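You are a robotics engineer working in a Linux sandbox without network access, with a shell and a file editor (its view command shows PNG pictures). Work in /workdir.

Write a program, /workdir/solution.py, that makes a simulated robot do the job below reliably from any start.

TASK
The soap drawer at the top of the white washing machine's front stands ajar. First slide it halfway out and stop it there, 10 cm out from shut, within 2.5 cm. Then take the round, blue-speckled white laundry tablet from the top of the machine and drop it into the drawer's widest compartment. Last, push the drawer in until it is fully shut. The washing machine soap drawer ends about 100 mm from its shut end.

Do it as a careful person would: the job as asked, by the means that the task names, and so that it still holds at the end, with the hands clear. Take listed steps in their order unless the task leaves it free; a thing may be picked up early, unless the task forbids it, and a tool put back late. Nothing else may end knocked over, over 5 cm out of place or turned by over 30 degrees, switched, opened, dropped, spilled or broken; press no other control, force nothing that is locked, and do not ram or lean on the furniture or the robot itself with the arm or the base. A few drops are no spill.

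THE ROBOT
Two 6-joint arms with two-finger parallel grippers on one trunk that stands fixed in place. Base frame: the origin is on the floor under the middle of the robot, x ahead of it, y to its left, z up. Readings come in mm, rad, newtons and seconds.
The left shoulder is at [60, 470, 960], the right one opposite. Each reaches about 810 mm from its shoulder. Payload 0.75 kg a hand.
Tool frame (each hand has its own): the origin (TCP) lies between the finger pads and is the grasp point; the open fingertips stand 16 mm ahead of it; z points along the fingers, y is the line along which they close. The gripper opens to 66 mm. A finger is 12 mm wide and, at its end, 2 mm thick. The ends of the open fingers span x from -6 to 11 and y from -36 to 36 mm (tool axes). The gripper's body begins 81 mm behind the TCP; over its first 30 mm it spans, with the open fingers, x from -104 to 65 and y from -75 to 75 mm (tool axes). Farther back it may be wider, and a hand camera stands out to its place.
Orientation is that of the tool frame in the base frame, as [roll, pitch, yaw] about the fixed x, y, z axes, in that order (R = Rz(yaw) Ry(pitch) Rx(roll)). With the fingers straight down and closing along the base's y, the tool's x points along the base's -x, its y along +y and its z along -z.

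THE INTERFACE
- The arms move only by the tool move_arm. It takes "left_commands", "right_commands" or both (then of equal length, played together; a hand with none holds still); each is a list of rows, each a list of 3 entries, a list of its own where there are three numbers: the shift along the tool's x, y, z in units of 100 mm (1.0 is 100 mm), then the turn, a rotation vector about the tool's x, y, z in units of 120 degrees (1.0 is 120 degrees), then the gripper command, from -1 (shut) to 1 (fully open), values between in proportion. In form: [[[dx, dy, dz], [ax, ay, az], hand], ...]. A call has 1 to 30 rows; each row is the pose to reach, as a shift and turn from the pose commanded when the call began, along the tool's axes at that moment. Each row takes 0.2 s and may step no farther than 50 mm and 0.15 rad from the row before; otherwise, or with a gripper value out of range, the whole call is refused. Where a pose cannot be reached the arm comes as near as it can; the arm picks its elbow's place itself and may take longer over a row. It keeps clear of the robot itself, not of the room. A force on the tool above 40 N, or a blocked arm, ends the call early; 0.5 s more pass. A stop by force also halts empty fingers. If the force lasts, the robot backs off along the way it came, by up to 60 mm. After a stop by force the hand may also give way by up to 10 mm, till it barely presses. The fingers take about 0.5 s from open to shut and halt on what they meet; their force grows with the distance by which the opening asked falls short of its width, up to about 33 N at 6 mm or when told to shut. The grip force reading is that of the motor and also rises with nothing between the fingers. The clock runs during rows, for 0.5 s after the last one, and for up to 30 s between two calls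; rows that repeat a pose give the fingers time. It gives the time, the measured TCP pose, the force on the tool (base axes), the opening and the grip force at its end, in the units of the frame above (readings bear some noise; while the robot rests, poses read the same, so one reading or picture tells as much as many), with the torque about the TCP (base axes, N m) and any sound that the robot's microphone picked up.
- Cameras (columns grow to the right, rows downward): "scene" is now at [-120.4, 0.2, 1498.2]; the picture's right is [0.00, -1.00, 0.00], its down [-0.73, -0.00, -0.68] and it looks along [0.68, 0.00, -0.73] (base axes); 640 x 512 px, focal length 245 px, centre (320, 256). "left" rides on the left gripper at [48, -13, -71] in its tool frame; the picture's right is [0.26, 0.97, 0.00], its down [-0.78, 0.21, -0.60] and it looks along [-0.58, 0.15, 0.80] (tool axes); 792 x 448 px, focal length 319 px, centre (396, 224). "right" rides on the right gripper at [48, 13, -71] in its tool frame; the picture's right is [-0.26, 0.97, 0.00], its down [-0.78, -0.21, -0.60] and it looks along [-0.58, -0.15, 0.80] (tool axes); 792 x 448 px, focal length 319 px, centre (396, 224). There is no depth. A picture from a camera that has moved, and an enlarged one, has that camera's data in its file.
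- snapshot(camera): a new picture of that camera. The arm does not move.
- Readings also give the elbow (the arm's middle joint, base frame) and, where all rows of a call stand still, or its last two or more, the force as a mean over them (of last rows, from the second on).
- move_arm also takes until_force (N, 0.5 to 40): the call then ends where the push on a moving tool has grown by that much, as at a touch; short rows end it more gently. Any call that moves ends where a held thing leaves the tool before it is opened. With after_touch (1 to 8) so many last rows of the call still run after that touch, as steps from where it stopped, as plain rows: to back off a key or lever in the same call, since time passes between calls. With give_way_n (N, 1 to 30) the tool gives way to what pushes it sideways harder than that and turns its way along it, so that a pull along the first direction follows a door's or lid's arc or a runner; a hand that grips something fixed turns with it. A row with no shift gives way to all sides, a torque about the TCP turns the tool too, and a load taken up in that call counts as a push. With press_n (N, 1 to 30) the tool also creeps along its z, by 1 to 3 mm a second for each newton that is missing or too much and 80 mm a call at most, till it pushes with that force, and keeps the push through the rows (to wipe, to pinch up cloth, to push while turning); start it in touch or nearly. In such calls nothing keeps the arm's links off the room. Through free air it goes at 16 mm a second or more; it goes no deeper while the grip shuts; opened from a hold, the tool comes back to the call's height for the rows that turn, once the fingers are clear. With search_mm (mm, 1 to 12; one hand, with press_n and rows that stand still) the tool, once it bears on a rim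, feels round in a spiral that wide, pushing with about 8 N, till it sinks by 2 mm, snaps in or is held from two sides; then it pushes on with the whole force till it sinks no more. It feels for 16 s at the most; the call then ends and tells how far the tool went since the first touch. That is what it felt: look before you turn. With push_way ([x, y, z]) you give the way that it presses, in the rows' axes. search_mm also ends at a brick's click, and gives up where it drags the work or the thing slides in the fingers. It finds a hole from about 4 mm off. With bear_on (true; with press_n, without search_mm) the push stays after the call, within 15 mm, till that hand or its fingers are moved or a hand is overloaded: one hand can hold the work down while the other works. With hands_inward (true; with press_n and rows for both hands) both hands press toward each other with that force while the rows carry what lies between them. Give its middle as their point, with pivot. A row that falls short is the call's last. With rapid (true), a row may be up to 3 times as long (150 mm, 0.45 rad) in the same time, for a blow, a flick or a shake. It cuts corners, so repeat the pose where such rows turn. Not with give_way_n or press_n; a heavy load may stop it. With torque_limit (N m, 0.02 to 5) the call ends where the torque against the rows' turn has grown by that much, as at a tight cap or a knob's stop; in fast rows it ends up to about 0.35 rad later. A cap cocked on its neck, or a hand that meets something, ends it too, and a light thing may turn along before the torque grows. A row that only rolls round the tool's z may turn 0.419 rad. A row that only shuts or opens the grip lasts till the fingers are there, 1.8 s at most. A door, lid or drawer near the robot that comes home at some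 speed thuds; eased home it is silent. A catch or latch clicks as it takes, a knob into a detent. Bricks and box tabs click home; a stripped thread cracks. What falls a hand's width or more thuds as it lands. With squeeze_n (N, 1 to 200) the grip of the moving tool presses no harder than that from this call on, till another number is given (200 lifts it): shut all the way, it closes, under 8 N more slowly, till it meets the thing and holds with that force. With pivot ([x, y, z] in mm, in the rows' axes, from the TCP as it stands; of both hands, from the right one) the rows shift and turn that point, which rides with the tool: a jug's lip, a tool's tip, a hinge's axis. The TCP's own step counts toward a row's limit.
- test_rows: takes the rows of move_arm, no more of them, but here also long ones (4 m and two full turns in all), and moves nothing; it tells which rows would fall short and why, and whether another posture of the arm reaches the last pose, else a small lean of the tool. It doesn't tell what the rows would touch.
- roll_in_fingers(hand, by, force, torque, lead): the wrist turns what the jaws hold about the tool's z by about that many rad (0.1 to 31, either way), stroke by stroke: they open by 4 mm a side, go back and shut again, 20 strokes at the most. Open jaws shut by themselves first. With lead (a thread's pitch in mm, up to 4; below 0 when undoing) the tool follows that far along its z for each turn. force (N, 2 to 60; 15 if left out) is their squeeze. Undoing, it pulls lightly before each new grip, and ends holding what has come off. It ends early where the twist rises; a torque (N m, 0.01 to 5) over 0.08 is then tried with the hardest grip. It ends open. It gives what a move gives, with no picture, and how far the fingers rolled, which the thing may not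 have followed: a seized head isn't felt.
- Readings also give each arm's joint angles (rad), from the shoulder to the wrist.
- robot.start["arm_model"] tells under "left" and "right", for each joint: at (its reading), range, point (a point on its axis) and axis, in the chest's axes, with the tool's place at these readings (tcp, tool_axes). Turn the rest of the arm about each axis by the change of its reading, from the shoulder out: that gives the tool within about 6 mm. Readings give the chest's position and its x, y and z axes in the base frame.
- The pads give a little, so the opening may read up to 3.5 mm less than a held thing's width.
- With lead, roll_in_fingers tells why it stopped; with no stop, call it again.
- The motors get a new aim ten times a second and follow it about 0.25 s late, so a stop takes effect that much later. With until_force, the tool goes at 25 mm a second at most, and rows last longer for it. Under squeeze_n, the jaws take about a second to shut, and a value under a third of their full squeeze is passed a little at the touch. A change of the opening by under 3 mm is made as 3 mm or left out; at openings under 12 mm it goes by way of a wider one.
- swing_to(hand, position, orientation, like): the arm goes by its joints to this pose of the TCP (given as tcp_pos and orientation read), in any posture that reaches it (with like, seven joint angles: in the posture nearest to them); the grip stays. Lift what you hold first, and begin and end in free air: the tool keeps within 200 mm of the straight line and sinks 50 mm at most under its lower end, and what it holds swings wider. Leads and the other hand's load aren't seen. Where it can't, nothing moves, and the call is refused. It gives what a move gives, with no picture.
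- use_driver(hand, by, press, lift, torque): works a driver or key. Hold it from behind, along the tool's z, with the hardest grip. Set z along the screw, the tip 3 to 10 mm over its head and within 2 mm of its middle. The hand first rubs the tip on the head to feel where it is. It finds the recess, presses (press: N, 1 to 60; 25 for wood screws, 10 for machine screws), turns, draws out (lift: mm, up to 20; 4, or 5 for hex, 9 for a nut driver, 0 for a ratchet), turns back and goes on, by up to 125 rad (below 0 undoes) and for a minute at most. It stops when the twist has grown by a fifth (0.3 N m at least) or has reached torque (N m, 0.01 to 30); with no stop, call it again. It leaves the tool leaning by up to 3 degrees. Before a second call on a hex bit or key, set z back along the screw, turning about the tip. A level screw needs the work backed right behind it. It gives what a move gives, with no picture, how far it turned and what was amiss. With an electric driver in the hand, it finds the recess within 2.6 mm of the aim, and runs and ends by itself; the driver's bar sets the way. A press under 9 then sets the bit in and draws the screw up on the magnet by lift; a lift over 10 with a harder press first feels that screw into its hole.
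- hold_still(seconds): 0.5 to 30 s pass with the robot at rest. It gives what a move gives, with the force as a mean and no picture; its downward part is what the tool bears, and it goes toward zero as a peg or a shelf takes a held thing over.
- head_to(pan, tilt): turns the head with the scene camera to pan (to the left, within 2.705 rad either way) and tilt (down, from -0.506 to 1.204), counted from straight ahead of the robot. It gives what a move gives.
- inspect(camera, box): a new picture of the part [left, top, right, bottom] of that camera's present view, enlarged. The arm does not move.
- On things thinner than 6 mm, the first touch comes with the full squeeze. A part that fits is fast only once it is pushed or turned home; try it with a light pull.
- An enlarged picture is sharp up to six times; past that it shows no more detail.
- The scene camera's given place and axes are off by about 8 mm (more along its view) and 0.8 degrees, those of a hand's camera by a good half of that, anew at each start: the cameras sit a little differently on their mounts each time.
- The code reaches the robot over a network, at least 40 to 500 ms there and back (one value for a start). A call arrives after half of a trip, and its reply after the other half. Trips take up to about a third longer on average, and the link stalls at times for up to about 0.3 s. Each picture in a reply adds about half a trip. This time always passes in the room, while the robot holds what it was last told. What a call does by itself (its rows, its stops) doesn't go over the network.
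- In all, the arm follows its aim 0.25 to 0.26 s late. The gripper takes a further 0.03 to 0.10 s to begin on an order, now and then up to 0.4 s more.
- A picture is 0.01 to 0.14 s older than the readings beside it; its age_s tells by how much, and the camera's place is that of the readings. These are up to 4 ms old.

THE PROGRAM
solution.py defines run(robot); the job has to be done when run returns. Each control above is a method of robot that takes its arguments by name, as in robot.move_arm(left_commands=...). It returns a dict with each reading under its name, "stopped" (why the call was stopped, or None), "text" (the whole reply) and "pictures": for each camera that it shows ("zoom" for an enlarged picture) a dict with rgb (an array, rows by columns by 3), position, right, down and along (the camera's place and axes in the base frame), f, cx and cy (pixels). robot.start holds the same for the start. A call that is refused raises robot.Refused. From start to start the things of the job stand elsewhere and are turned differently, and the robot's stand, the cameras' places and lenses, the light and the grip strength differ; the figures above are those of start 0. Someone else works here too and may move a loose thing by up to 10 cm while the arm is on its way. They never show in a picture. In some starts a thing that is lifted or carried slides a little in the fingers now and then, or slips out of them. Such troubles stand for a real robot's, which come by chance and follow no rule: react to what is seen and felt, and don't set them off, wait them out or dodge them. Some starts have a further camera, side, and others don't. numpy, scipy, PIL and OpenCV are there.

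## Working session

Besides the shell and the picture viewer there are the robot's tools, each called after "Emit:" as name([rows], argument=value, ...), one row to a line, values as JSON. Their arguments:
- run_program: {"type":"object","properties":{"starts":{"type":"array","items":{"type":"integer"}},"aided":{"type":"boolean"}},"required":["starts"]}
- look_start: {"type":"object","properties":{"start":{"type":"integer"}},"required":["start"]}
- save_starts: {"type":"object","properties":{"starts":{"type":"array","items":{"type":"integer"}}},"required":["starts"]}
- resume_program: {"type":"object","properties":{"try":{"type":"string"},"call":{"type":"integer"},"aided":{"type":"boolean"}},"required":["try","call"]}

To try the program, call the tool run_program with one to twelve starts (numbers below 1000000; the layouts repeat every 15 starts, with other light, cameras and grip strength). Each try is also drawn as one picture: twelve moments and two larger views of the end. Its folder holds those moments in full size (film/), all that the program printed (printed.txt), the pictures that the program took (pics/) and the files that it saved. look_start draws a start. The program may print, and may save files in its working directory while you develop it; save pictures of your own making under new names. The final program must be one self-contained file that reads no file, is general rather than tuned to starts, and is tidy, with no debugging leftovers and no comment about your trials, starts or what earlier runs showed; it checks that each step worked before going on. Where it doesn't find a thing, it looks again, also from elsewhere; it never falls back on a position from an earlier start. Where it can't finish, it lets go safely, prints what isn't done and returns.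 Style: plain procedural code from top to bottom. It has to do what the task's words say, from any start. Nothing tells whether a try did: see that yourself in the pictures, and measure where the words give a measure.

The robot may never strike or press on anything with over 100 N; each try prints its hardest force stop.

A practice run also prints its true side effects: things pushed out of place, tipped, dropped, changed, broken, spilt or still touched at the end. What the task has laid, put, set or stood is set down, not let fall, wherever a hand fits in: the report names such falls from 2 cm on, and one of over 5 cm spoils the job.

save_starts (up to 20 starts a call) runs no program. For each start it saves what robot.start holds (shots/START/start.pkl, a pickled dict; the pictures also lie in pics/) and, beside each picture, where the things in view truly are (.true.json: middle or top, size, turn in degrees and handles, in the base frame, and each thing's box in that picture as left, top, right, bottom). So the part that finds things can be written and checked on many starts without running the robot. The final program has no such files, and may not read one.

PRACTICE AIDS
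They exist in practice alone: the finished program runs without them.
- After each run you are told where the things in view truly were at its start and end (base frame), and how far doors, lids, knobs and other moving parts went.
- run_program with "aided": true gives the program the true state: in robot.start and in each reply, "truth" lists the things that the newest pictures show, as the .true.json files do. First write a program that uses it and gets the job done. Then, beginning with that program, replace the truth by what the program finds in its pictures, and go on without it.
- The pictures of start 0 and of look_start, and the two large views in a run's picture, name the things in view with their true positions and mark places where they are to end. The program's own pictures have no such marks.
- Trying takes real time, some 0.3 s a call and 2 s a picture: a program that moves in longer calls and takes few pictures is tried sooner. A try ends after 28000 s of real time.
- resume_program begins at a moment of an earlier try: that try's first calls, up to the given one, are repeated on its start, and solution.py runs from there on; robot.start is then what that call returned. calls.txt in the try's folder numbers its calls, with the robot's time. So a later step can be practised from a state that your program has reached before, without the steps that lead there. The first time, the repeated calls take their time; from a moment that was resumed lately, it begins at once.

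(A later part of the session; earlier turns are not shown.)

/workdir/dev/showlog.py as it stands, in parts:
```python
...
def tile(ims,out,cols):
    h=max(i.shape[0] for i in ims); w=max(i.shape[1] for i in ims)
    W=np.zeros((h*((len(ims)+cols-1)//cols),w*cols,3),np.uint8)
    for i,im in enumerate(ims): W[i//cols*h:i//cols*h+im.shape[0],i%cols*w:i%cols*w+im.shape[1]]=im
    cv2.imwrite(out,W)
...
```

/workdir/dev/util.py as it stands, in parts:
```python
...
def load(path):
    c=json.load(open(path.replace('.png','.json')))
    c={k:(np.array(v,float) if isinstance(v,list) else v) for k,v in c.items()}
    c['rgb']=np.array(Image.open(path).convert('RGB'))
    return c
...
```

View /workdir/runs/007_start0/film.png

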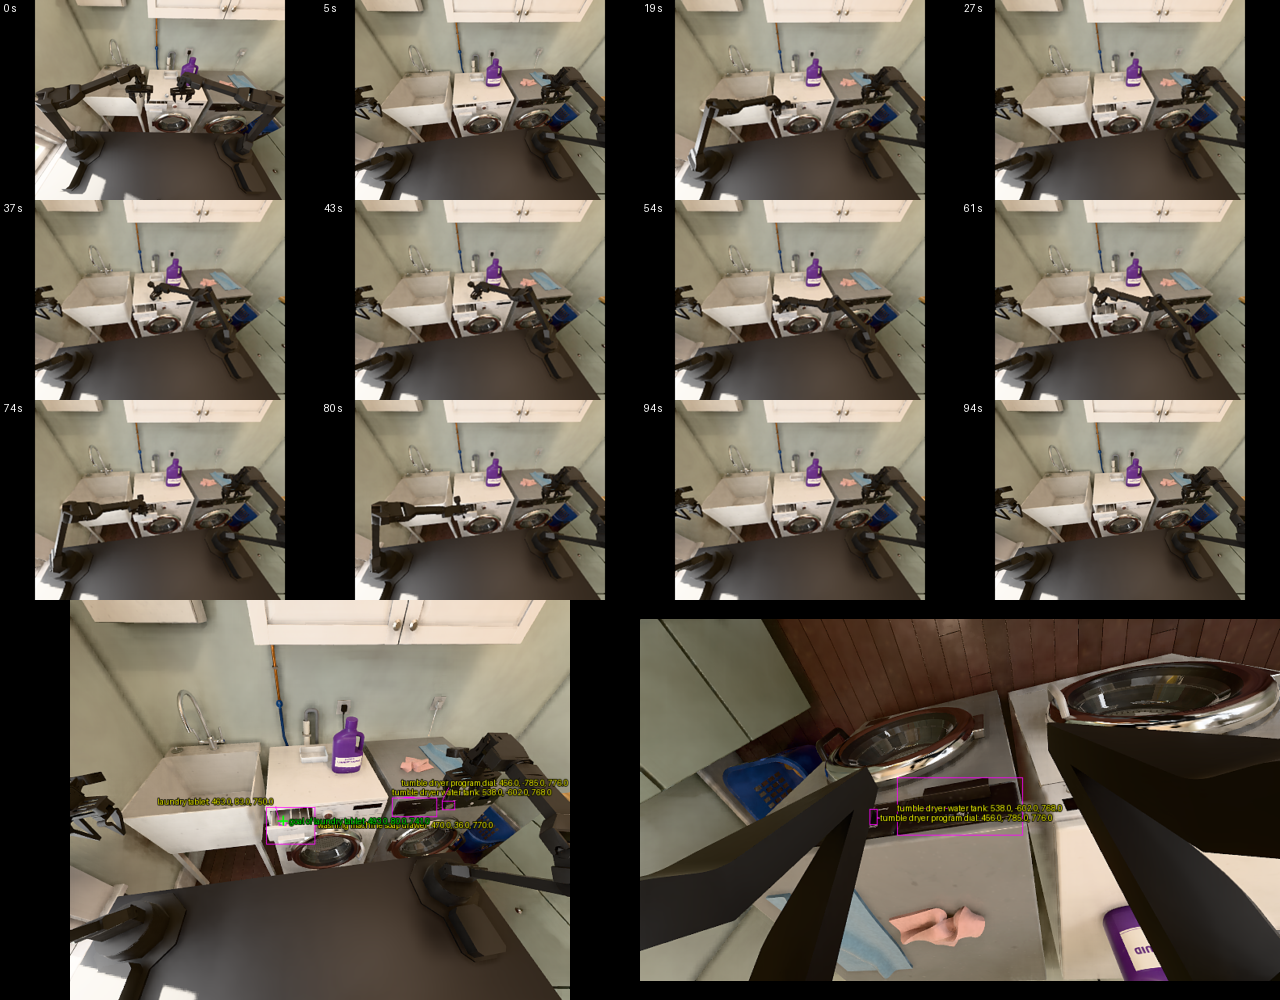

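```bash
cd /workdir; cat dev/model.py; cat dev/ba.py; cat dev/util.py; cat dev/showlog.py; cat runs/007_start0/calls.txt | cut -c1-150 | tail -40
```

```text
import sys; sys.path.insert(0,'/workdir/dev')
from util import *
from scipy.ndimage import map_coordinates
from scipy.optimize import least_squares
# layout-2 base coordinates
G0=dict(tx=437.,tyl=150.,tyr=-450.,tz0=830.,tb=988.,tr=4.,
        pf=436.,pb=452.,pyl=146.,pyr=-68.,pz1=826.,pz0=724.,pr=4.,
        hx=410.,hyl=100.,hyr=-20.,hz1=767.,hz0=744.,
        wz=810.,w0=123.,w1=37.,w2=-7.,w3=-49.,
        dyl=-282.,dyr=-437.,dz1=812.,dz0=786.,dx=435.5)
def edges(g,s):
    """(name,a,b,radius,outward1,outward2,kind)"""
    X,Y,Z=np.eye(3); E=[]
    def add(n,a,b,r,n1,n2,kind='sil'): E.append((n,np.array(a,float),np.array(b,float),r,n1,n2,kind))
    r=g['tr']; t=850
    add('top_low',(g['tx']+r,-50,g['tz0']+r),(g['tx']+r,120,g['tz0']+r),r,-X,-Z)
    add('top_left',(g['tx']+20,g['tyl']-r,t-r),(g['tb']-20,g['tyl']-r,t-r),r,Y,Z)
    add('top_left_low',(g['tx']+20,g['tyl']-r,g['tz0']+r),(g['tb']-20,g['tyl']-r,g['tz0']+r),r,Y,-Z)
    add('top_right',(g['tx']+20,g['tyr']+r,t-r),(g['tb']-20,g['tyr']+r,t-r),r,-Y,Z)
    add('top_back',(g['tb']-r,g['tyl']-15,t-r),(g['tb']-r,g['tyr']+15,t-r),r,X,Z)
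    add('top_front',(g['tx']+r,g['tyl']-15,t-r),(g['tx']+r,g['tyr']+15,t-r),r,-X,Z)
    r=g['pr']; f,b=g['pf']-s+r,g['pb']-s-r; l,rr=g['pyl']-r,g['pyr']+r; z1,z0=g['pz1']-r,g['pz0']+r
    add('p_topback',(b,l-5,z1),(b,rr+5,z1),r,X,Z)
    add('p_topfront',(f,l-5,z1),(f,rr+5,z1),r,-X,Z)
    add('p_botfront',(f,l-5,z0),(f,rr+5,z0),r,-X,-Z)
    add('p_leftfront',(f,l,z1-3),(f,l,z0+3),r,-X,Y)
    add('p_leftback',(b,l,z1-3),(b,l,z0+3),r,X,Y)
    add('p_rightfront',(f,rr,z1-3),(f,rr,z0+3),r,-X,-Y)
    add('p_rightback',(b,rr,z1-3),(b,rr,z0+3),r,X,-Y)
    add('p_topleft',(f,l,z1),(b,l,z1),r,Y,Z); add('p_topright',(f,rr,z1),(b,rr,z1),r,-Y,Z)
    hx=g['hx']-s; hb=g['pf']-s
    add('h_topfront',(hx,g['hyl']-3,g['hz1']),(hx,g['hyr']+3,g['hz1']),0,-X,Z)
    add('h_bot',(hx,g['hyl']-3,g['hz0']),(hx,g['hyr']+3,g['hz0']),0,-X,-Z)
    add('h_root',(hb,g['hyl']-3,g['hz1']),(hb,g['hyr']+3,g['hz1']),0,-X,Z,'crease')
    add('h_left',(hx+2,g['hyl'],g['hz1']),(hb-2,g['hyl'],g['hz1']),0,Y,Z)
    add('h_right',(hx+2,g['hyr'],g['hz1']),(hb-2,g['hyr'],g['hz1']),0,-Y,Z)
    add('h_lipl',(hx,g['hyl'],g['hz1']-2),(hx,g['hyl'],g['hz0']+2),0,Y,-X)
    add('h_lipr',(hx,g['hyr'],g['hz1']-2),(hx,g['hyr'],g['hz0']+2),0,-Y,-X)
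    for k in range(4):
        add('w%d'%k,(g['pb']-s+(12 if k in(0,3) else 3),g['w%d'%k],g['wz']),(g['tx']+40,g['w%d'%k],g['wz']),0,Z,Z,'ridge')
    d=g['dx']
    add('d_top',(d,g['dyl']-3,g['dz1']),(d,g['dyr']+3,g['dz1']),0,-X,-X,'crease'); add('d_bot',(d,g['dyl']-3,g['dz0']),(d,g['dyr']+3,g['dz0']),0,-X,-X,'crease')
    add('d_l',(d,g['dyl'],g['dz1']-2),(d,g['dyl'],g['dz0']+2),0,-X,-X,'crease'); add('d_r',(d,g['dyr'],g['dz1']-2),(d,g['dyr'],g['dz0']+2),0,-X,-X,'crease')
    return E
def boxes(g,s):
    return [((g['tx'],g['tyr'],g['tz0']),(g['tb'],g['tyl'],850)),((g['pf']-s,g['pyr'],g['pz0']),(g['pb']-s,g['pyl'],g['pz1'])),
            ((g['hx']-s,g['hyr'],g['hz1']-3),(g['pf']-s,g['hyl'],g['hz1']))]
def hidden(o,P,B,shrink=1.6):
    h=np.zeros(len(P),bool); d=P-o
    for lo,hi in B:
        lo=np.array(lo)+shrink; hi=np.array(hi)-shrink
        if (hi<=lo).any(): continue
        with np.errstate(all='ignore'):
            t1,t2=(lo-o)/d,(hi-o)/d
        tn=np.minimum(t1,t2).max(1); tf=np.maximum(t1,t2).min(1)
        h|=(tn<tf)&(tn<1)&(tf>0)
    return h
def line_at(e,o):
    n,a,b,r,n1,n2,kind=e
    if kind=='sil':
        v=(a+b)/2-o; f1,f2=v@n1<0,v@n2<0
        if f1==f2: return None
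        m=np.cross(b-a,v); m/=np.linalg.norm(m)
        if m@(n1+n2)<0: m=-m
        return a+m*r,b+m*r
    v=(a+b)/2-o
    if v@n1>0 or v@n2>0: return None
    return a,b
def adj(c,x):
    R=Rot.from_rotvec(x[3:6]).as_matrix(); c=dict(c); c['position']=c['position']+x[:3]
    for k in('right','down','along'): c[k]=R@c[k]
    return c
def overlay(c,g,s,k=2):
    im=cv2.resize(c['rgb'][...,::-1],None,fx=k,fy=k,interpolation=cv2.INTER_CUBIC)
    for e in edges(g,s):
        L=line_at(e,c['position'])
        if L is None: continue
        P=np.linspace(L[0],L[1],max(3,int(np.linalg.norm(L[1]-L[0])/3)))
        P=P[~hidden(c['position'],P,boxes(g,s))&((P-c['position'])@c['along']>20)]
        for u,v in proj(c,P): cv2.circle(im,(int(u*k),int(v*k)),1,(0,255,0) if e[6]!='ridge' else (0,0,255),-1)
    return im
import sys,glob,pickle; sys.path.insert(0,'/workdir/dev')
from model import *
def prep(c,hand):
    g=c['rgb'].astype(np.float32).mean(2); c['g']=cv2.GaussianBlur(g,(0,0),0.8)
    m=np.zeros(g.shape,np.uint8)
    if hand is not None:
        for poly in hand: cv2.fillPoly(m,[np.array(poly,np.int32)],1)
        m=cv2.dilate(m,np.ones((9,9)))
    c['mask']=m; return c
def meas(c,g,s,W,step=4):
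    out=[]
    for i,e in enumerate(edges(g,s)):
        L=line_at(e,c['position'])
        if L is None: continue
        n=max(3,int(np.linalg.norm(L[1]-L[0])/step)); P=np.linspace(L[0],L[1],n)
        P=P[~hidden(c['position'],P,boxes(g,s))&((P-c['position'])@c['along']>30)]
        if len(P)<2: continue
        uv=proj(c,P); t=uv[-1]-uv[0]
        if np.linalg.norm(t)<4: continue
        t/=np.linalg.norm(t); nn=np.array([-t[1],t[0]])
        h,w=c['g'].shape; ok=(uv[:,0]>3)&(uv[:,0]<w-4)&(uv[:,1]>3)&(uv[:,1]<h-4); uv=uv[ok]
        uv=uv[c['mask'][uv[:,1].astype(int),uv[:,0].astype(int)]==0]
        if len(uv)>25: uv=uv[np.linspace(0,len(uv)-1,25).astype(int)]
        if len(uv)<2: continue
        ks=np.arange(-W-3,W+3.01,.5); prof=0
        for a in(-2,-1,0,1,2):
            q=uv[:,None]+ks[None,:,None]*nn+a*t-0.5; prof=prof+map_coordinates(c['g'],[q[...,1],q[...,0]],order=1,mode='nearest')/5
        if e[6]=='ridge': r=prof[:,6:-6]-np.maximum(prof[:,:-12],prof[:,12:])*.5-np.minimum(prof[:,:-12],prof[:,12:])*.5
        else: r=np.abs(prof[:,8:-4]-prof[:,4:-8])
        k=ks[6:-6]; j=(r*np.exp(-.5*(k/W)**2)).argmax(1); v=r[np.arange(len(j)),j]
        for p,jj,vv in zip(uv,j,v):
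            if vv>7 and 0<jj<len(k)-1: out.append((i,p+k[jj]*nn,min(vv/30,1)))
    return out
def resid(c,g,s,M):
    E=edges(g,s); r=[]; cache={}
    for i,p,w in M:
        if i not in cache:
            e=E[i]; n,a,b,rr,n1,n2,kind=e
            m=np.cross(b-a,(a+b)/2-c['position']); m/=np.linalg.norm(m)
            if m@(n1+n2)<0: m=-m
            a=a+m*rr;b=b+m*rr; m=np.cross(b-a,a-c['position'])
            l=np.array([m@c['right'],m@c['down'],m@c['along']]); cache[i]=l/np.hypot(l[0],l[1])
        l=cache[i]; r.append(w*(l[0]*(p[0]-c['cx'])+l[1]*(p[1]-c['cy'])+l[2]*c['f']))
    return np.array(r)
def fit(c,g,s,x,Ws=(10,6,4,3)):
    for W in Ws:
        M=meas(adj(c,x),g,s,W)
        x=least_squares(lambda x:np.r_[resid(adj(c,x),g,s,M),x[:3]/10,x[3:]/.06],x,loss='soft_l1',f_scale=W/4,x_scale=[1,1,1,.005,.005,.005],max_nfev=8).x
    return x
def pnp(c,corr):
    return least_squares(lambda x:np.r_[np.ravel([proj(adj(c,x),p)-uv for p,uv in corr]),x[:3]/6,x[3:]/.03],np.zeros(6)).x
F66=[[(0,165),(40,172),(294,137),(297,165),(155,448),(0,448)],[(499,188),(712,307),(792,320),(792,448),(533,448),(486,212)]]
F0=[[(402,164),(552,274),(600,280),(660,350),(665,448),(135,448),(188,356),(225,240),(258,213),(288,219)]]
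F40=[[(0,185),(50,173),(130,188),(336,149),(340,165),(215,448),(0,448)],[(463,178),(660,296),(740,305),(792,360),(792,448),(475,448),(452,200)]]
d='runs/003_start2/pics/'
HL,HR,HLr,HRr=(370,100,767),(370,-20,767),(396,100,767),(396,-20,767)
V=[(d+'005_left.png',F66,[(HL,(456,72)),(HR,(303,37)),(HLr,(450,108)),(HRr,(304,76)),((438,149,849),(487,215))]),
(d+'009_left.png',F0,[(HL,(470,86)),(HR,(285,44)),(HLr,(462,129)),(HRr,(285,89))]),
(d+'012_left.png',F40,[(HL,(393,161)),((398,145,825),(338,250)),((420,37,810),(290,35))]),
(d+'017_left.png',F40,[(HR,(367,187)),(HL,(398,4)),((398,-67,825),(388,288))]),
(d+'020_left.png',F66,[(HL,(473,106)),(HR,(266,57)),(HLr,(462,138)),(HRr,(272,97)),((438,149,849),(498,287)),((986,149,850),(382,362))]),
(d+'024_left.png',F66,[(HL,(489,143)),(HR,(324,109)),(HLr,(484,175)),(HRr,(320,143))]),
(d+'027_left.png',F66,[(HLr,(332,173)),((398,145,825),(382,182)),((438,149,849),(460,262)),((412,37,810),(295,301)),((412,-7,810),(262,332))]),
('runs/002_start2/pics/004_zoom.png',None,np.array([-.1,-3.4,-1.8,.005,0,-.006])),
('runs/002_start2/pics/005_zoom.png',None,np.array([-.1,-3.4,-1.8,.005,0,-.006])),
('shots/2/pics/000_side.png',None,np.array([-.86,7.3,6.9,.007,.004,-.011]))]
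C=[prep(load(f),m) for f,m,_ in V]; g=dict(G0); g.update(dyl=-273,dyr=-428,dz1=813,dz0=785)
X=[pnp(c,v[2]) if isinstance(v[2],list) else v[2] for c,v in zip(C,V)]
X=[fit(c,g,40,x,(8,6,4)) for c,x in zip(C,X)]
keys=[k for k in g if k not in('pf','dx')]
known=[(7,(480,-51,868),(267,349)),(7,(432,-300,760),(485,441)),(7,(432,-405,760),(577,441)),(9,(480,-51,868),(300.5,333)),(9,(432,-300,760),(456,378)),(9,(432,-405,760),(502,361))]
for W in (6,4,3,2.5):
    Ms=[meas(adj(c,x),g,40,W) for c,x in zip(C,X)]
    g0=np.array([g[k] for k in keys])
    def un(v):
        gg=dict(g); gg.update(zip(keys,v[:len(keys)])); xs=v[len(keys):].reshape(-1,6).copy(); xs[8]=xs[7]; return gg,xs
    def res(v):
        gg,xs=un(v); r=[resid(adj(c,x),gg,40,M) for c,x,M in zip(C,xs,Ms)]
        r+=[(v[:len(keys)]-g0)/3,np.ravel(xs/[10,10,10,.06,.06,.06]),np.ravel([proj(adj(C[i],xs[i]),p)-uv for i,p,uv in known]),[(gg['hyl']+gg['hyr']-80)*2,(gg['tyl']-gg['tyr']-600)]]
        return np.concatenate(r)
    v=np.r_[g0,np.ravel(X)]
    o=least_squares(res,v,loss='soft_l1',f_scale=.6,x_scale=np.r_[np.ones(len(keys)),np.tile([1,1,1,.005,.005,.005],len(X))],max_nfev=10)
    g,X=un(o.x); print(W,np.median(np.abs(o.fun)),{k:round(float(v),1) for k,v in g.items()})
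log=pickle.load(open('runs/003_start2/log.pkl','rb'))
for i,(c,x) in enumerate(zip(C,X)):
    s=''
    if i<7:
        p=np.array(log[i][0]['left_tcp_pos']); q=c['position']+x[:3]+Rot.from_rotvec(x[3:]).apply(p-c['position']); s=(q-p).round(1)
    print(x[:3].round(1),np.degrees(x[3:]).round(2),'tcp err',s)
pickle.dump(g,open('dev/g.pkl','wb'))
ims=[overlay(adj(c,x),g,40,1) for c,x in zip(C,X)]
pad=lambda z:cv2.copyMakeBorder(z[-448:],0,0,0,792-z.shape[1],0)
ims=[pad(z) for z in ims]
cv2.imwrite('pics/m1.png',np.vstack([np.hstack(ims[i:i+2]) for i in range(0,10,2)]))
import numpy as np, json, cv2
from PIL import Image
from scipy.spatial.transform import Rotation as Rot
def load(path):
    c=json.load(open(path.replace('.png','.json')))
    c={k:(np.array(v,float) if isinstance(v,list) else v) for k,v in c.items()}
    c['rgb']=np.array(Image.open(path).convert('RGB'))
    return c
def proj(c,P):
    d=np.asarray(P,float)-c['position']; z=d@c['along']
    return np.stack([c['cx']+c['f']*(d@c['right'])/z, c['cy']+c['f']*(d@c['down'])/z],-1)
def ray(c,u,v): return c['along']+c['right']*(u-c['cx'])/c['f']+c['down']*(v-c['cy'])/c['f']
def onplane(c,u,v,ax,val):
    d=ray(c,u,v); return c['position']+d*(val-c['position'][ax])/d[ax]
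def crop(path,box,k,out,grid=20):
    im=cv2.imread(path)[box[1]:box[3],box[0]:box[2]]
    im=cv2.resize(im,None,fx=k,fy=k,interpolation=cv2.INTER_CUBIC)
    for x in range((box[0]//grid+1)*grid,box[2],grid):
        X=int((x-box[0])*k); cv2.line(im,(X,0),(X,8),(0,255,0),1); cv2.putText(im,str(x),(X-10,20),0,.35,(0,255,0),1)
        for y in range((box[1]//grid+1)*grid,box[3],grid):
            cv2.circle(im,(X,int((y-box[1])*k)),1,(0,160,0),-1)
    for y in range((box[1]//grid+1)*grid,box[3],grid):
        Y=int((y-box[1])*k); cv2.putText(im,str(y),(0,Y+4),0,.35,(0,255,0),1)
    cv2.imwrite(out,im)
import sys,pickle,numpy as np,cv2
def show(run,tags,out,cols=2,k=1.0):
    O,L=pickle.load(open(run+'/log.pkl','rb')); ims=[]
    for tag,cam,r,s in L:
        if tags and not any(t==tag+':'+cam or t==tag or t==cam for t in tags): continue
        im=s['pictures'][cam]['rgb'][...,::-1].copy(); cv2.putText(im,tag+':'+cam,(5,15),0,.5,(0,255,0),1); ims.append(cv2.resize(im,None,fx=k,fy=k,interpolation=cv2.INTER_AREA))
    tile(ims,out,cols)
def tile(ims,out,cols):
    h=max(i.shape[0] for i in ims); w=max(i.shape[1] for i in ims)
    W=np.zeros((h*((len(ims)+cols-1)//cols),w*cols,3),np.uint8)
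    for i,im in enumerate(ims): W[i//cols*h:i//cols*h+im.shape[0],i%cols*w:i%cols*w+im.shape[1]]=im
    cv2.imwrite(out,W)
if __name__=='__main__': show(sys.argv[1],sys.argv[5:],sys.argv[2],int(sys.argv[3]),float(sys.argv[4]))
42 49.4 s move_arm
43 50.2 s move_arm
44 51.0 s move_arm
45 51.8 s move_arm
46 51.9 s snapshot
47 53.5 s move_arm
48 54.5 s move_arm
49 55.3 s move_arm
50 56.0 s move_arm
51 56.8 s move_arm
52 57.6 s move_arm
53 57.7 s snapshot
54 59.1 s move_arm
55 60.9 s move_arm
56 60.9 s snapshot
57 64.7 s move_arm
58 64.8 s inspect
59 68.4 s move_arm
60 69.6 s move_arm
61 70.4 s move_arm
62 71.2 s move_arm
63 71.9 s move_arm
64 72.7 s move_arm
65 72.8 s snapshot
66 74.2 s move_arm
67 75.5 s move_arm
68 76.7 s move_arm
69 78.0 s move_arm
70 79.2 s move_arm
71 80.5 s move_arm
72 82.9 s move_arm
73 84.3 s move_arm
74 85.0 s move_arm
75 85.8 s move_arm
76 86.6 s move_arm
77 87.6 s move_arm
78 88.7 s move_arm
79 89.9 s move_arm
80 93.7 s move_arm
81 93.8 s inspect
```

```bash
cd /workdir
python dev/showlog.py runs/007_start9 pics/a.png 2 1.0 calib hover in tab_high:left tab_hover:left tab_low over low push_hover
```

```text
(no output)
```

View /workdir/pics/a.png

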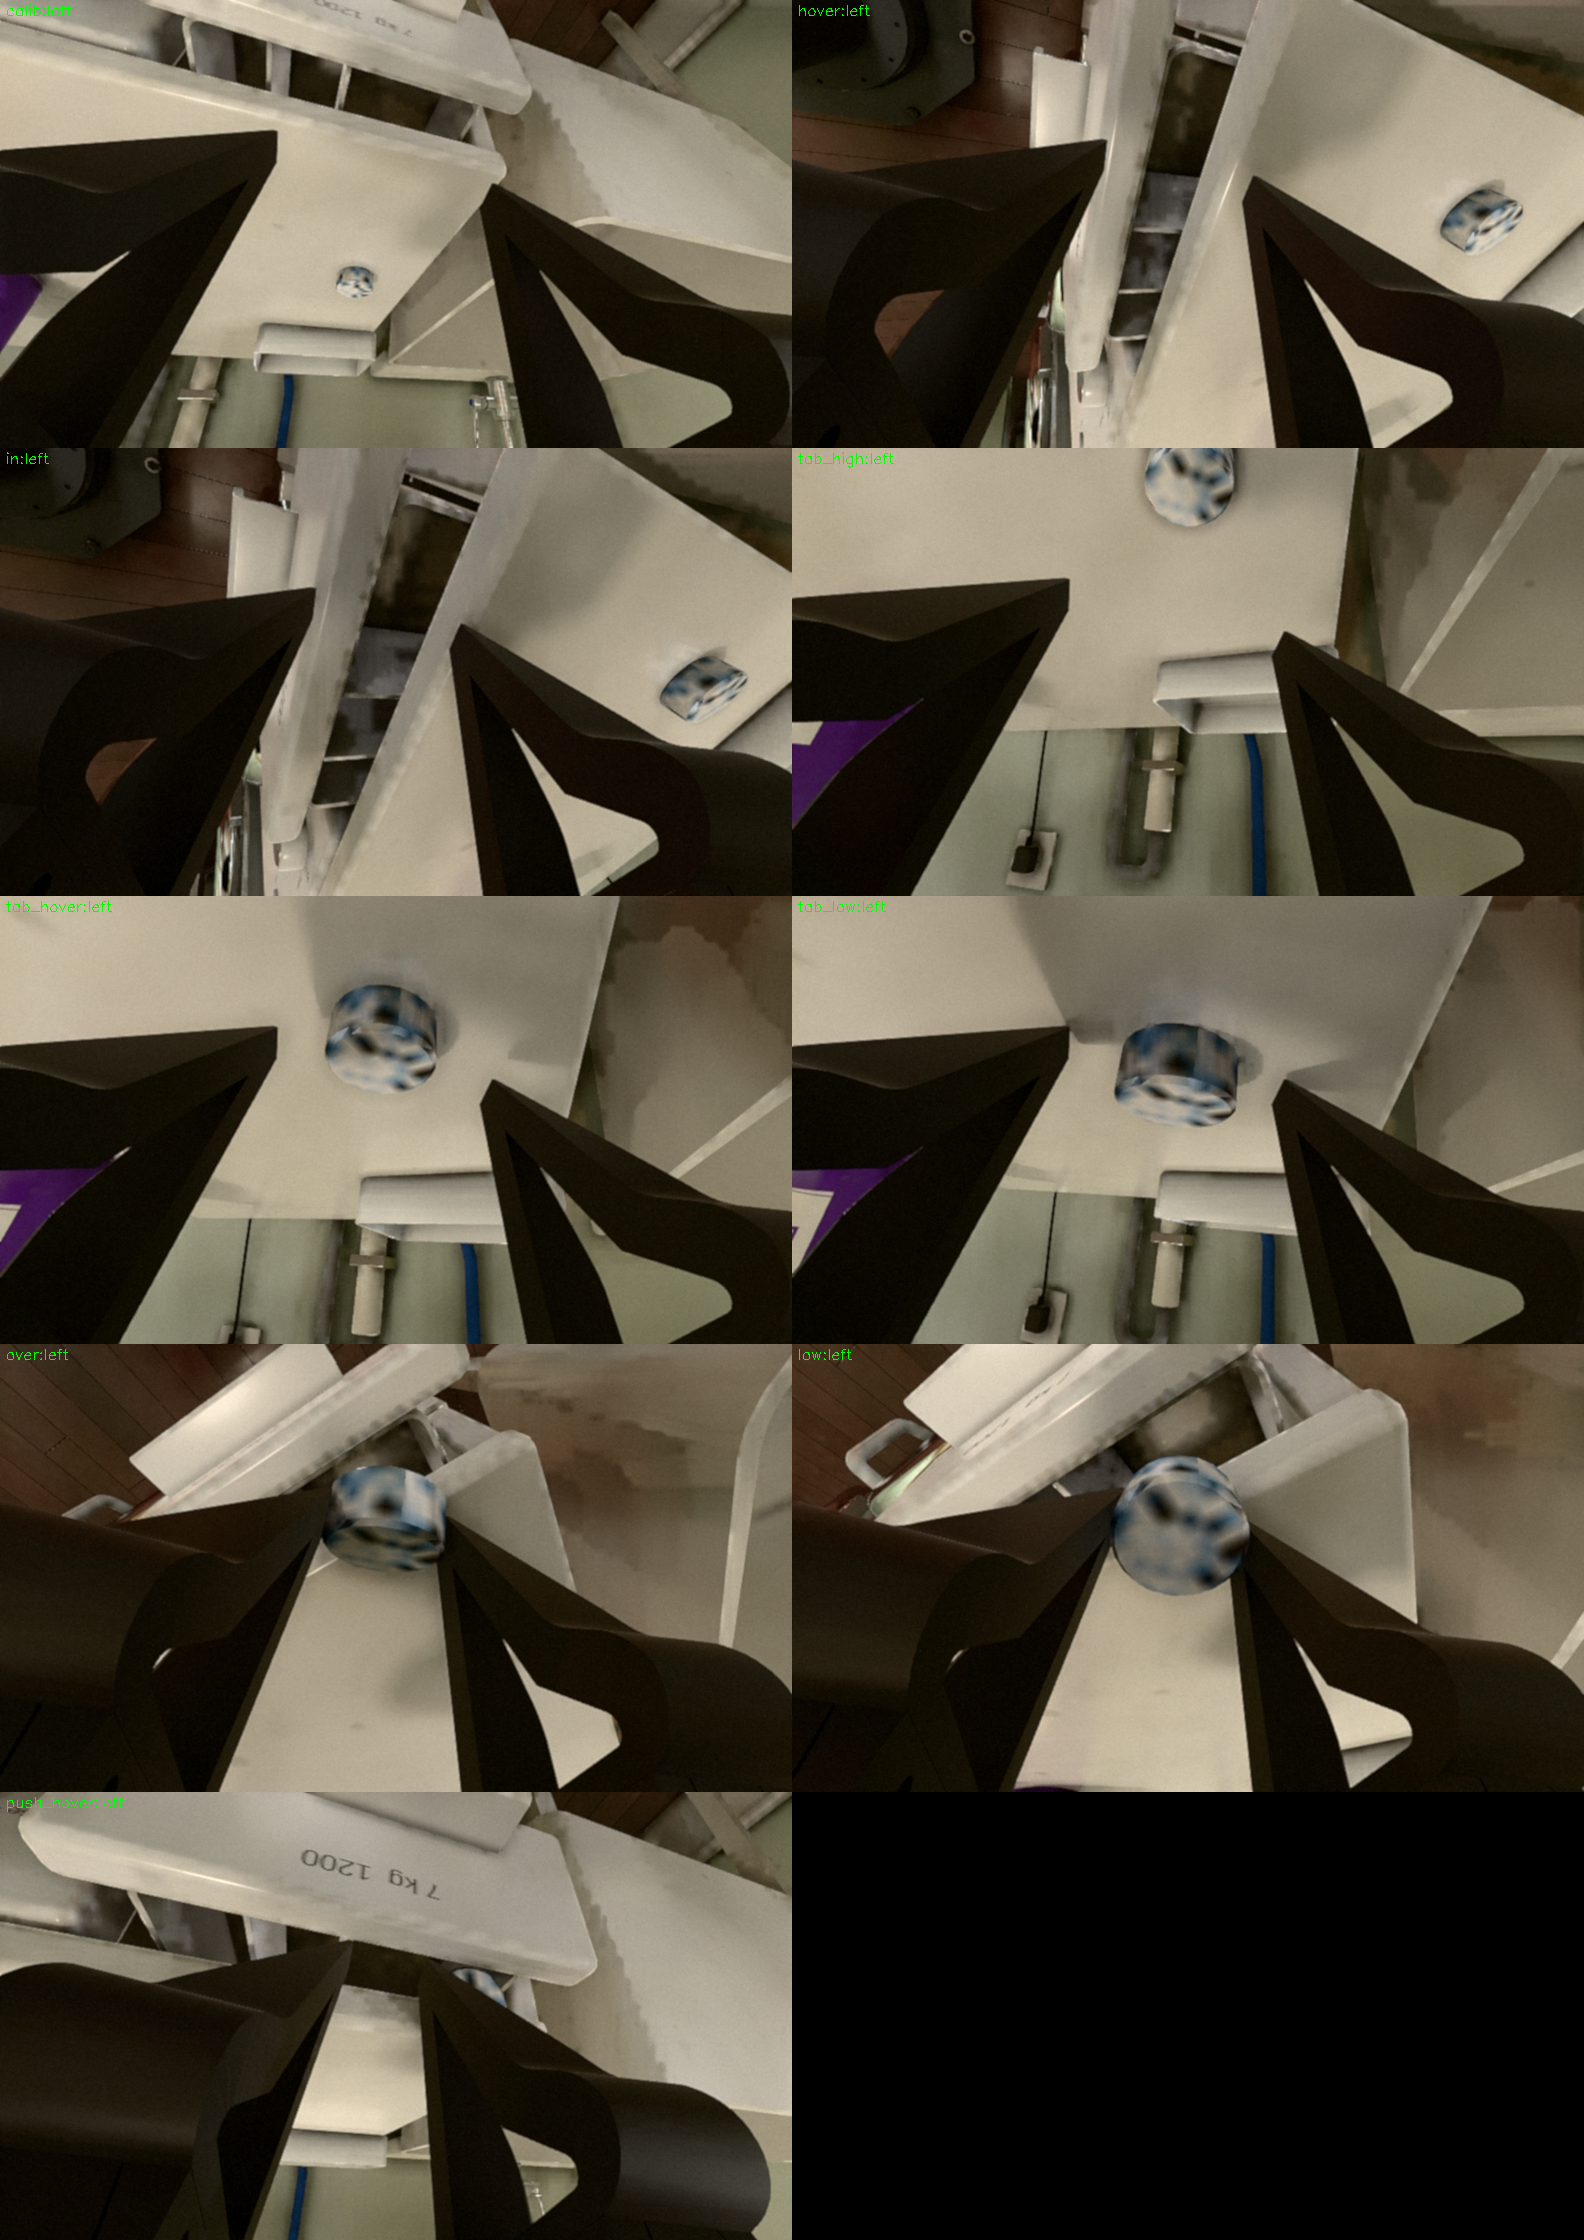

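```bash
cd /workdir; cat > /tmp/a.py <<'E'
import pickle,glob,json,numpy as np
for f in sorted(glob.glob('runs/00[567]*/log.pkl')):
    O,L=pickle.load(open(f,'rb'))
    if O is None: continue
    o=[]
    for tag,cam,r,s in L:
        d=[t for t in s['truth'] if t['name']=='washing machine soap drawer']
        if d and tag in('pulled','drawer2','over','low','after','dropped','push_hover','shut'): o.append(f"{tag}:{d[0]['now']}")
    print(f.split('/')[1],' '.join(o))
for n in range(15):
    T=json.load(open(f'shots/{n}/pics/000_scene.true.json'))
    T=T if isinstance(T,list) else T.get('things',T)
    d={t['name']:t for t in T}
    O=np.array(d['washing machine soap drawer']['handles'][0])*[1,1,0]+[66,110,0]
    t=d.get('laundry tablet')
    print(n,O[:2],t and (np.array(t['centre'])-O)[:2],[k for k in d if 'wash' not in k and 'tablet' not in k and 'dryer' not in k])
E
python /tmp/a.py; cat runs/007_start9/printed.txt | head -20
```

```text
005_start2 pulled:107.5 drawer2:107.6 over:107.6 over:107.6 low:107.6 low:107.6 after:107.6 dropped:107.6 push_hover:107.6 shut:-0.0
006_start11 pulled:100.9 drawer2:101.0 over:101.0 over:101.0 low:101.0 low:101.0 after:101.0 dropped:101.0 push_hover:101.0 shut:0.0
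006_start5 pulled:102.4 drawer2:102.4 over:102.4 over:102.4 low:102.4 low:102.4 after:102.4 dropped:102.4 push_hover:102.4 shut:0.0
006_start8 pulled:104.0 drawer2:104.2 over:104.2 over:104.2 low:104.2 low:104.2 after:104.2 dropped:104.2 push_hover:104.2 shut:0.0
007_start0 pulled:95.6 drawer2:95.6 over:95.6 low:118.6 after:118.6 dropped:118.6 push_hover:118.6 shut:97.3
007_start1 pulled:96.1 drawer2:96.3 over:96.3 low:98.9 after:98.8 dropped:98.8 push_hover:98.8 shut:-0.0
007_start12 pulled:95.8 drawer2:95.9 over:95.9 low:95.9 after:95.9 dropped:95.9 push_hover:95.9 shut:0.0
007_start13 pulled:106.2 drawer2:106.3 over:106.3 low:106.3 after:106.3 dropped:106.3 push_hover:106.3 shut:-0.0
007_start4 pulled:98.2 drawer2:98.4 over:98.4 low:98.4 after:98.8 dropped:98.8 push_hover:98.8 shut:0.0
007_start7 pulled:100.9 drawer2:101.0 over:101.0 low:101.0 after:101.0 dropped:101.0 push_hover:101.0 shut:0.0
007_start9 pulled:40.0 drawer2:40.0 over:40.0 low:40.0 after:40.0 dropped:40.0 push_hover:40.0
0 [488. 150.] [  50. -213.] ['laundry detergent']
1 [438. 150.] [ 102. -398.] []
2 [438. 150.] [  42. -201.] []
3 [438. 150.] [ 100. -255.] ['laundry detergent', 'lid']
4 [438. 150.] [ 122. -438.] ['lid', 'laundry detergent']
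5 [488. 100.] [ 105. -295.] []
6 [488. 150.] [  90. -345.] ['laundry detergent', 'lid']
7 [388. 150.] [  97. -208.] ['laundry detergent', 'lid']
8 [388.   0.] [ 273. -180.] ['lid', 'laundry detergent']
9 [438. 150.] [168. -67.] ['laundry detergent', 'lid']
10 [388. 100.] [ 180. -141.] ['lid']
11 [388. 100.] [ 148. -167.] ['laundry detergent']
12 [388. 200.] [  25. -208.] ['lid', 'laundry detergent']
13 [488. 200.] [ 84. -20.] ['laundry detergent', 'lid']
14 [488. 150.] [ 104. -263.] []
```

```bash
cd /workdir; cat > /tmp/b.py <<'E'
import sys; sys.path.insert(0,'dev')
import pickle,glob,cv2
from showlog import tile
ims=[]
for f in sorted(glob.glob('runs/007*/log.pkl')):
    O,L=pickle.load(open(f,'rb'))
    for tag,cam,r,s in L:
        if tag in('wide',): ims.append(s['pictures'][cam]['rgb'][...,::-1])
tile(ims[:6],'pics/a.png',3)
E
python /tmp/b.py
```

```text
(no output)
```

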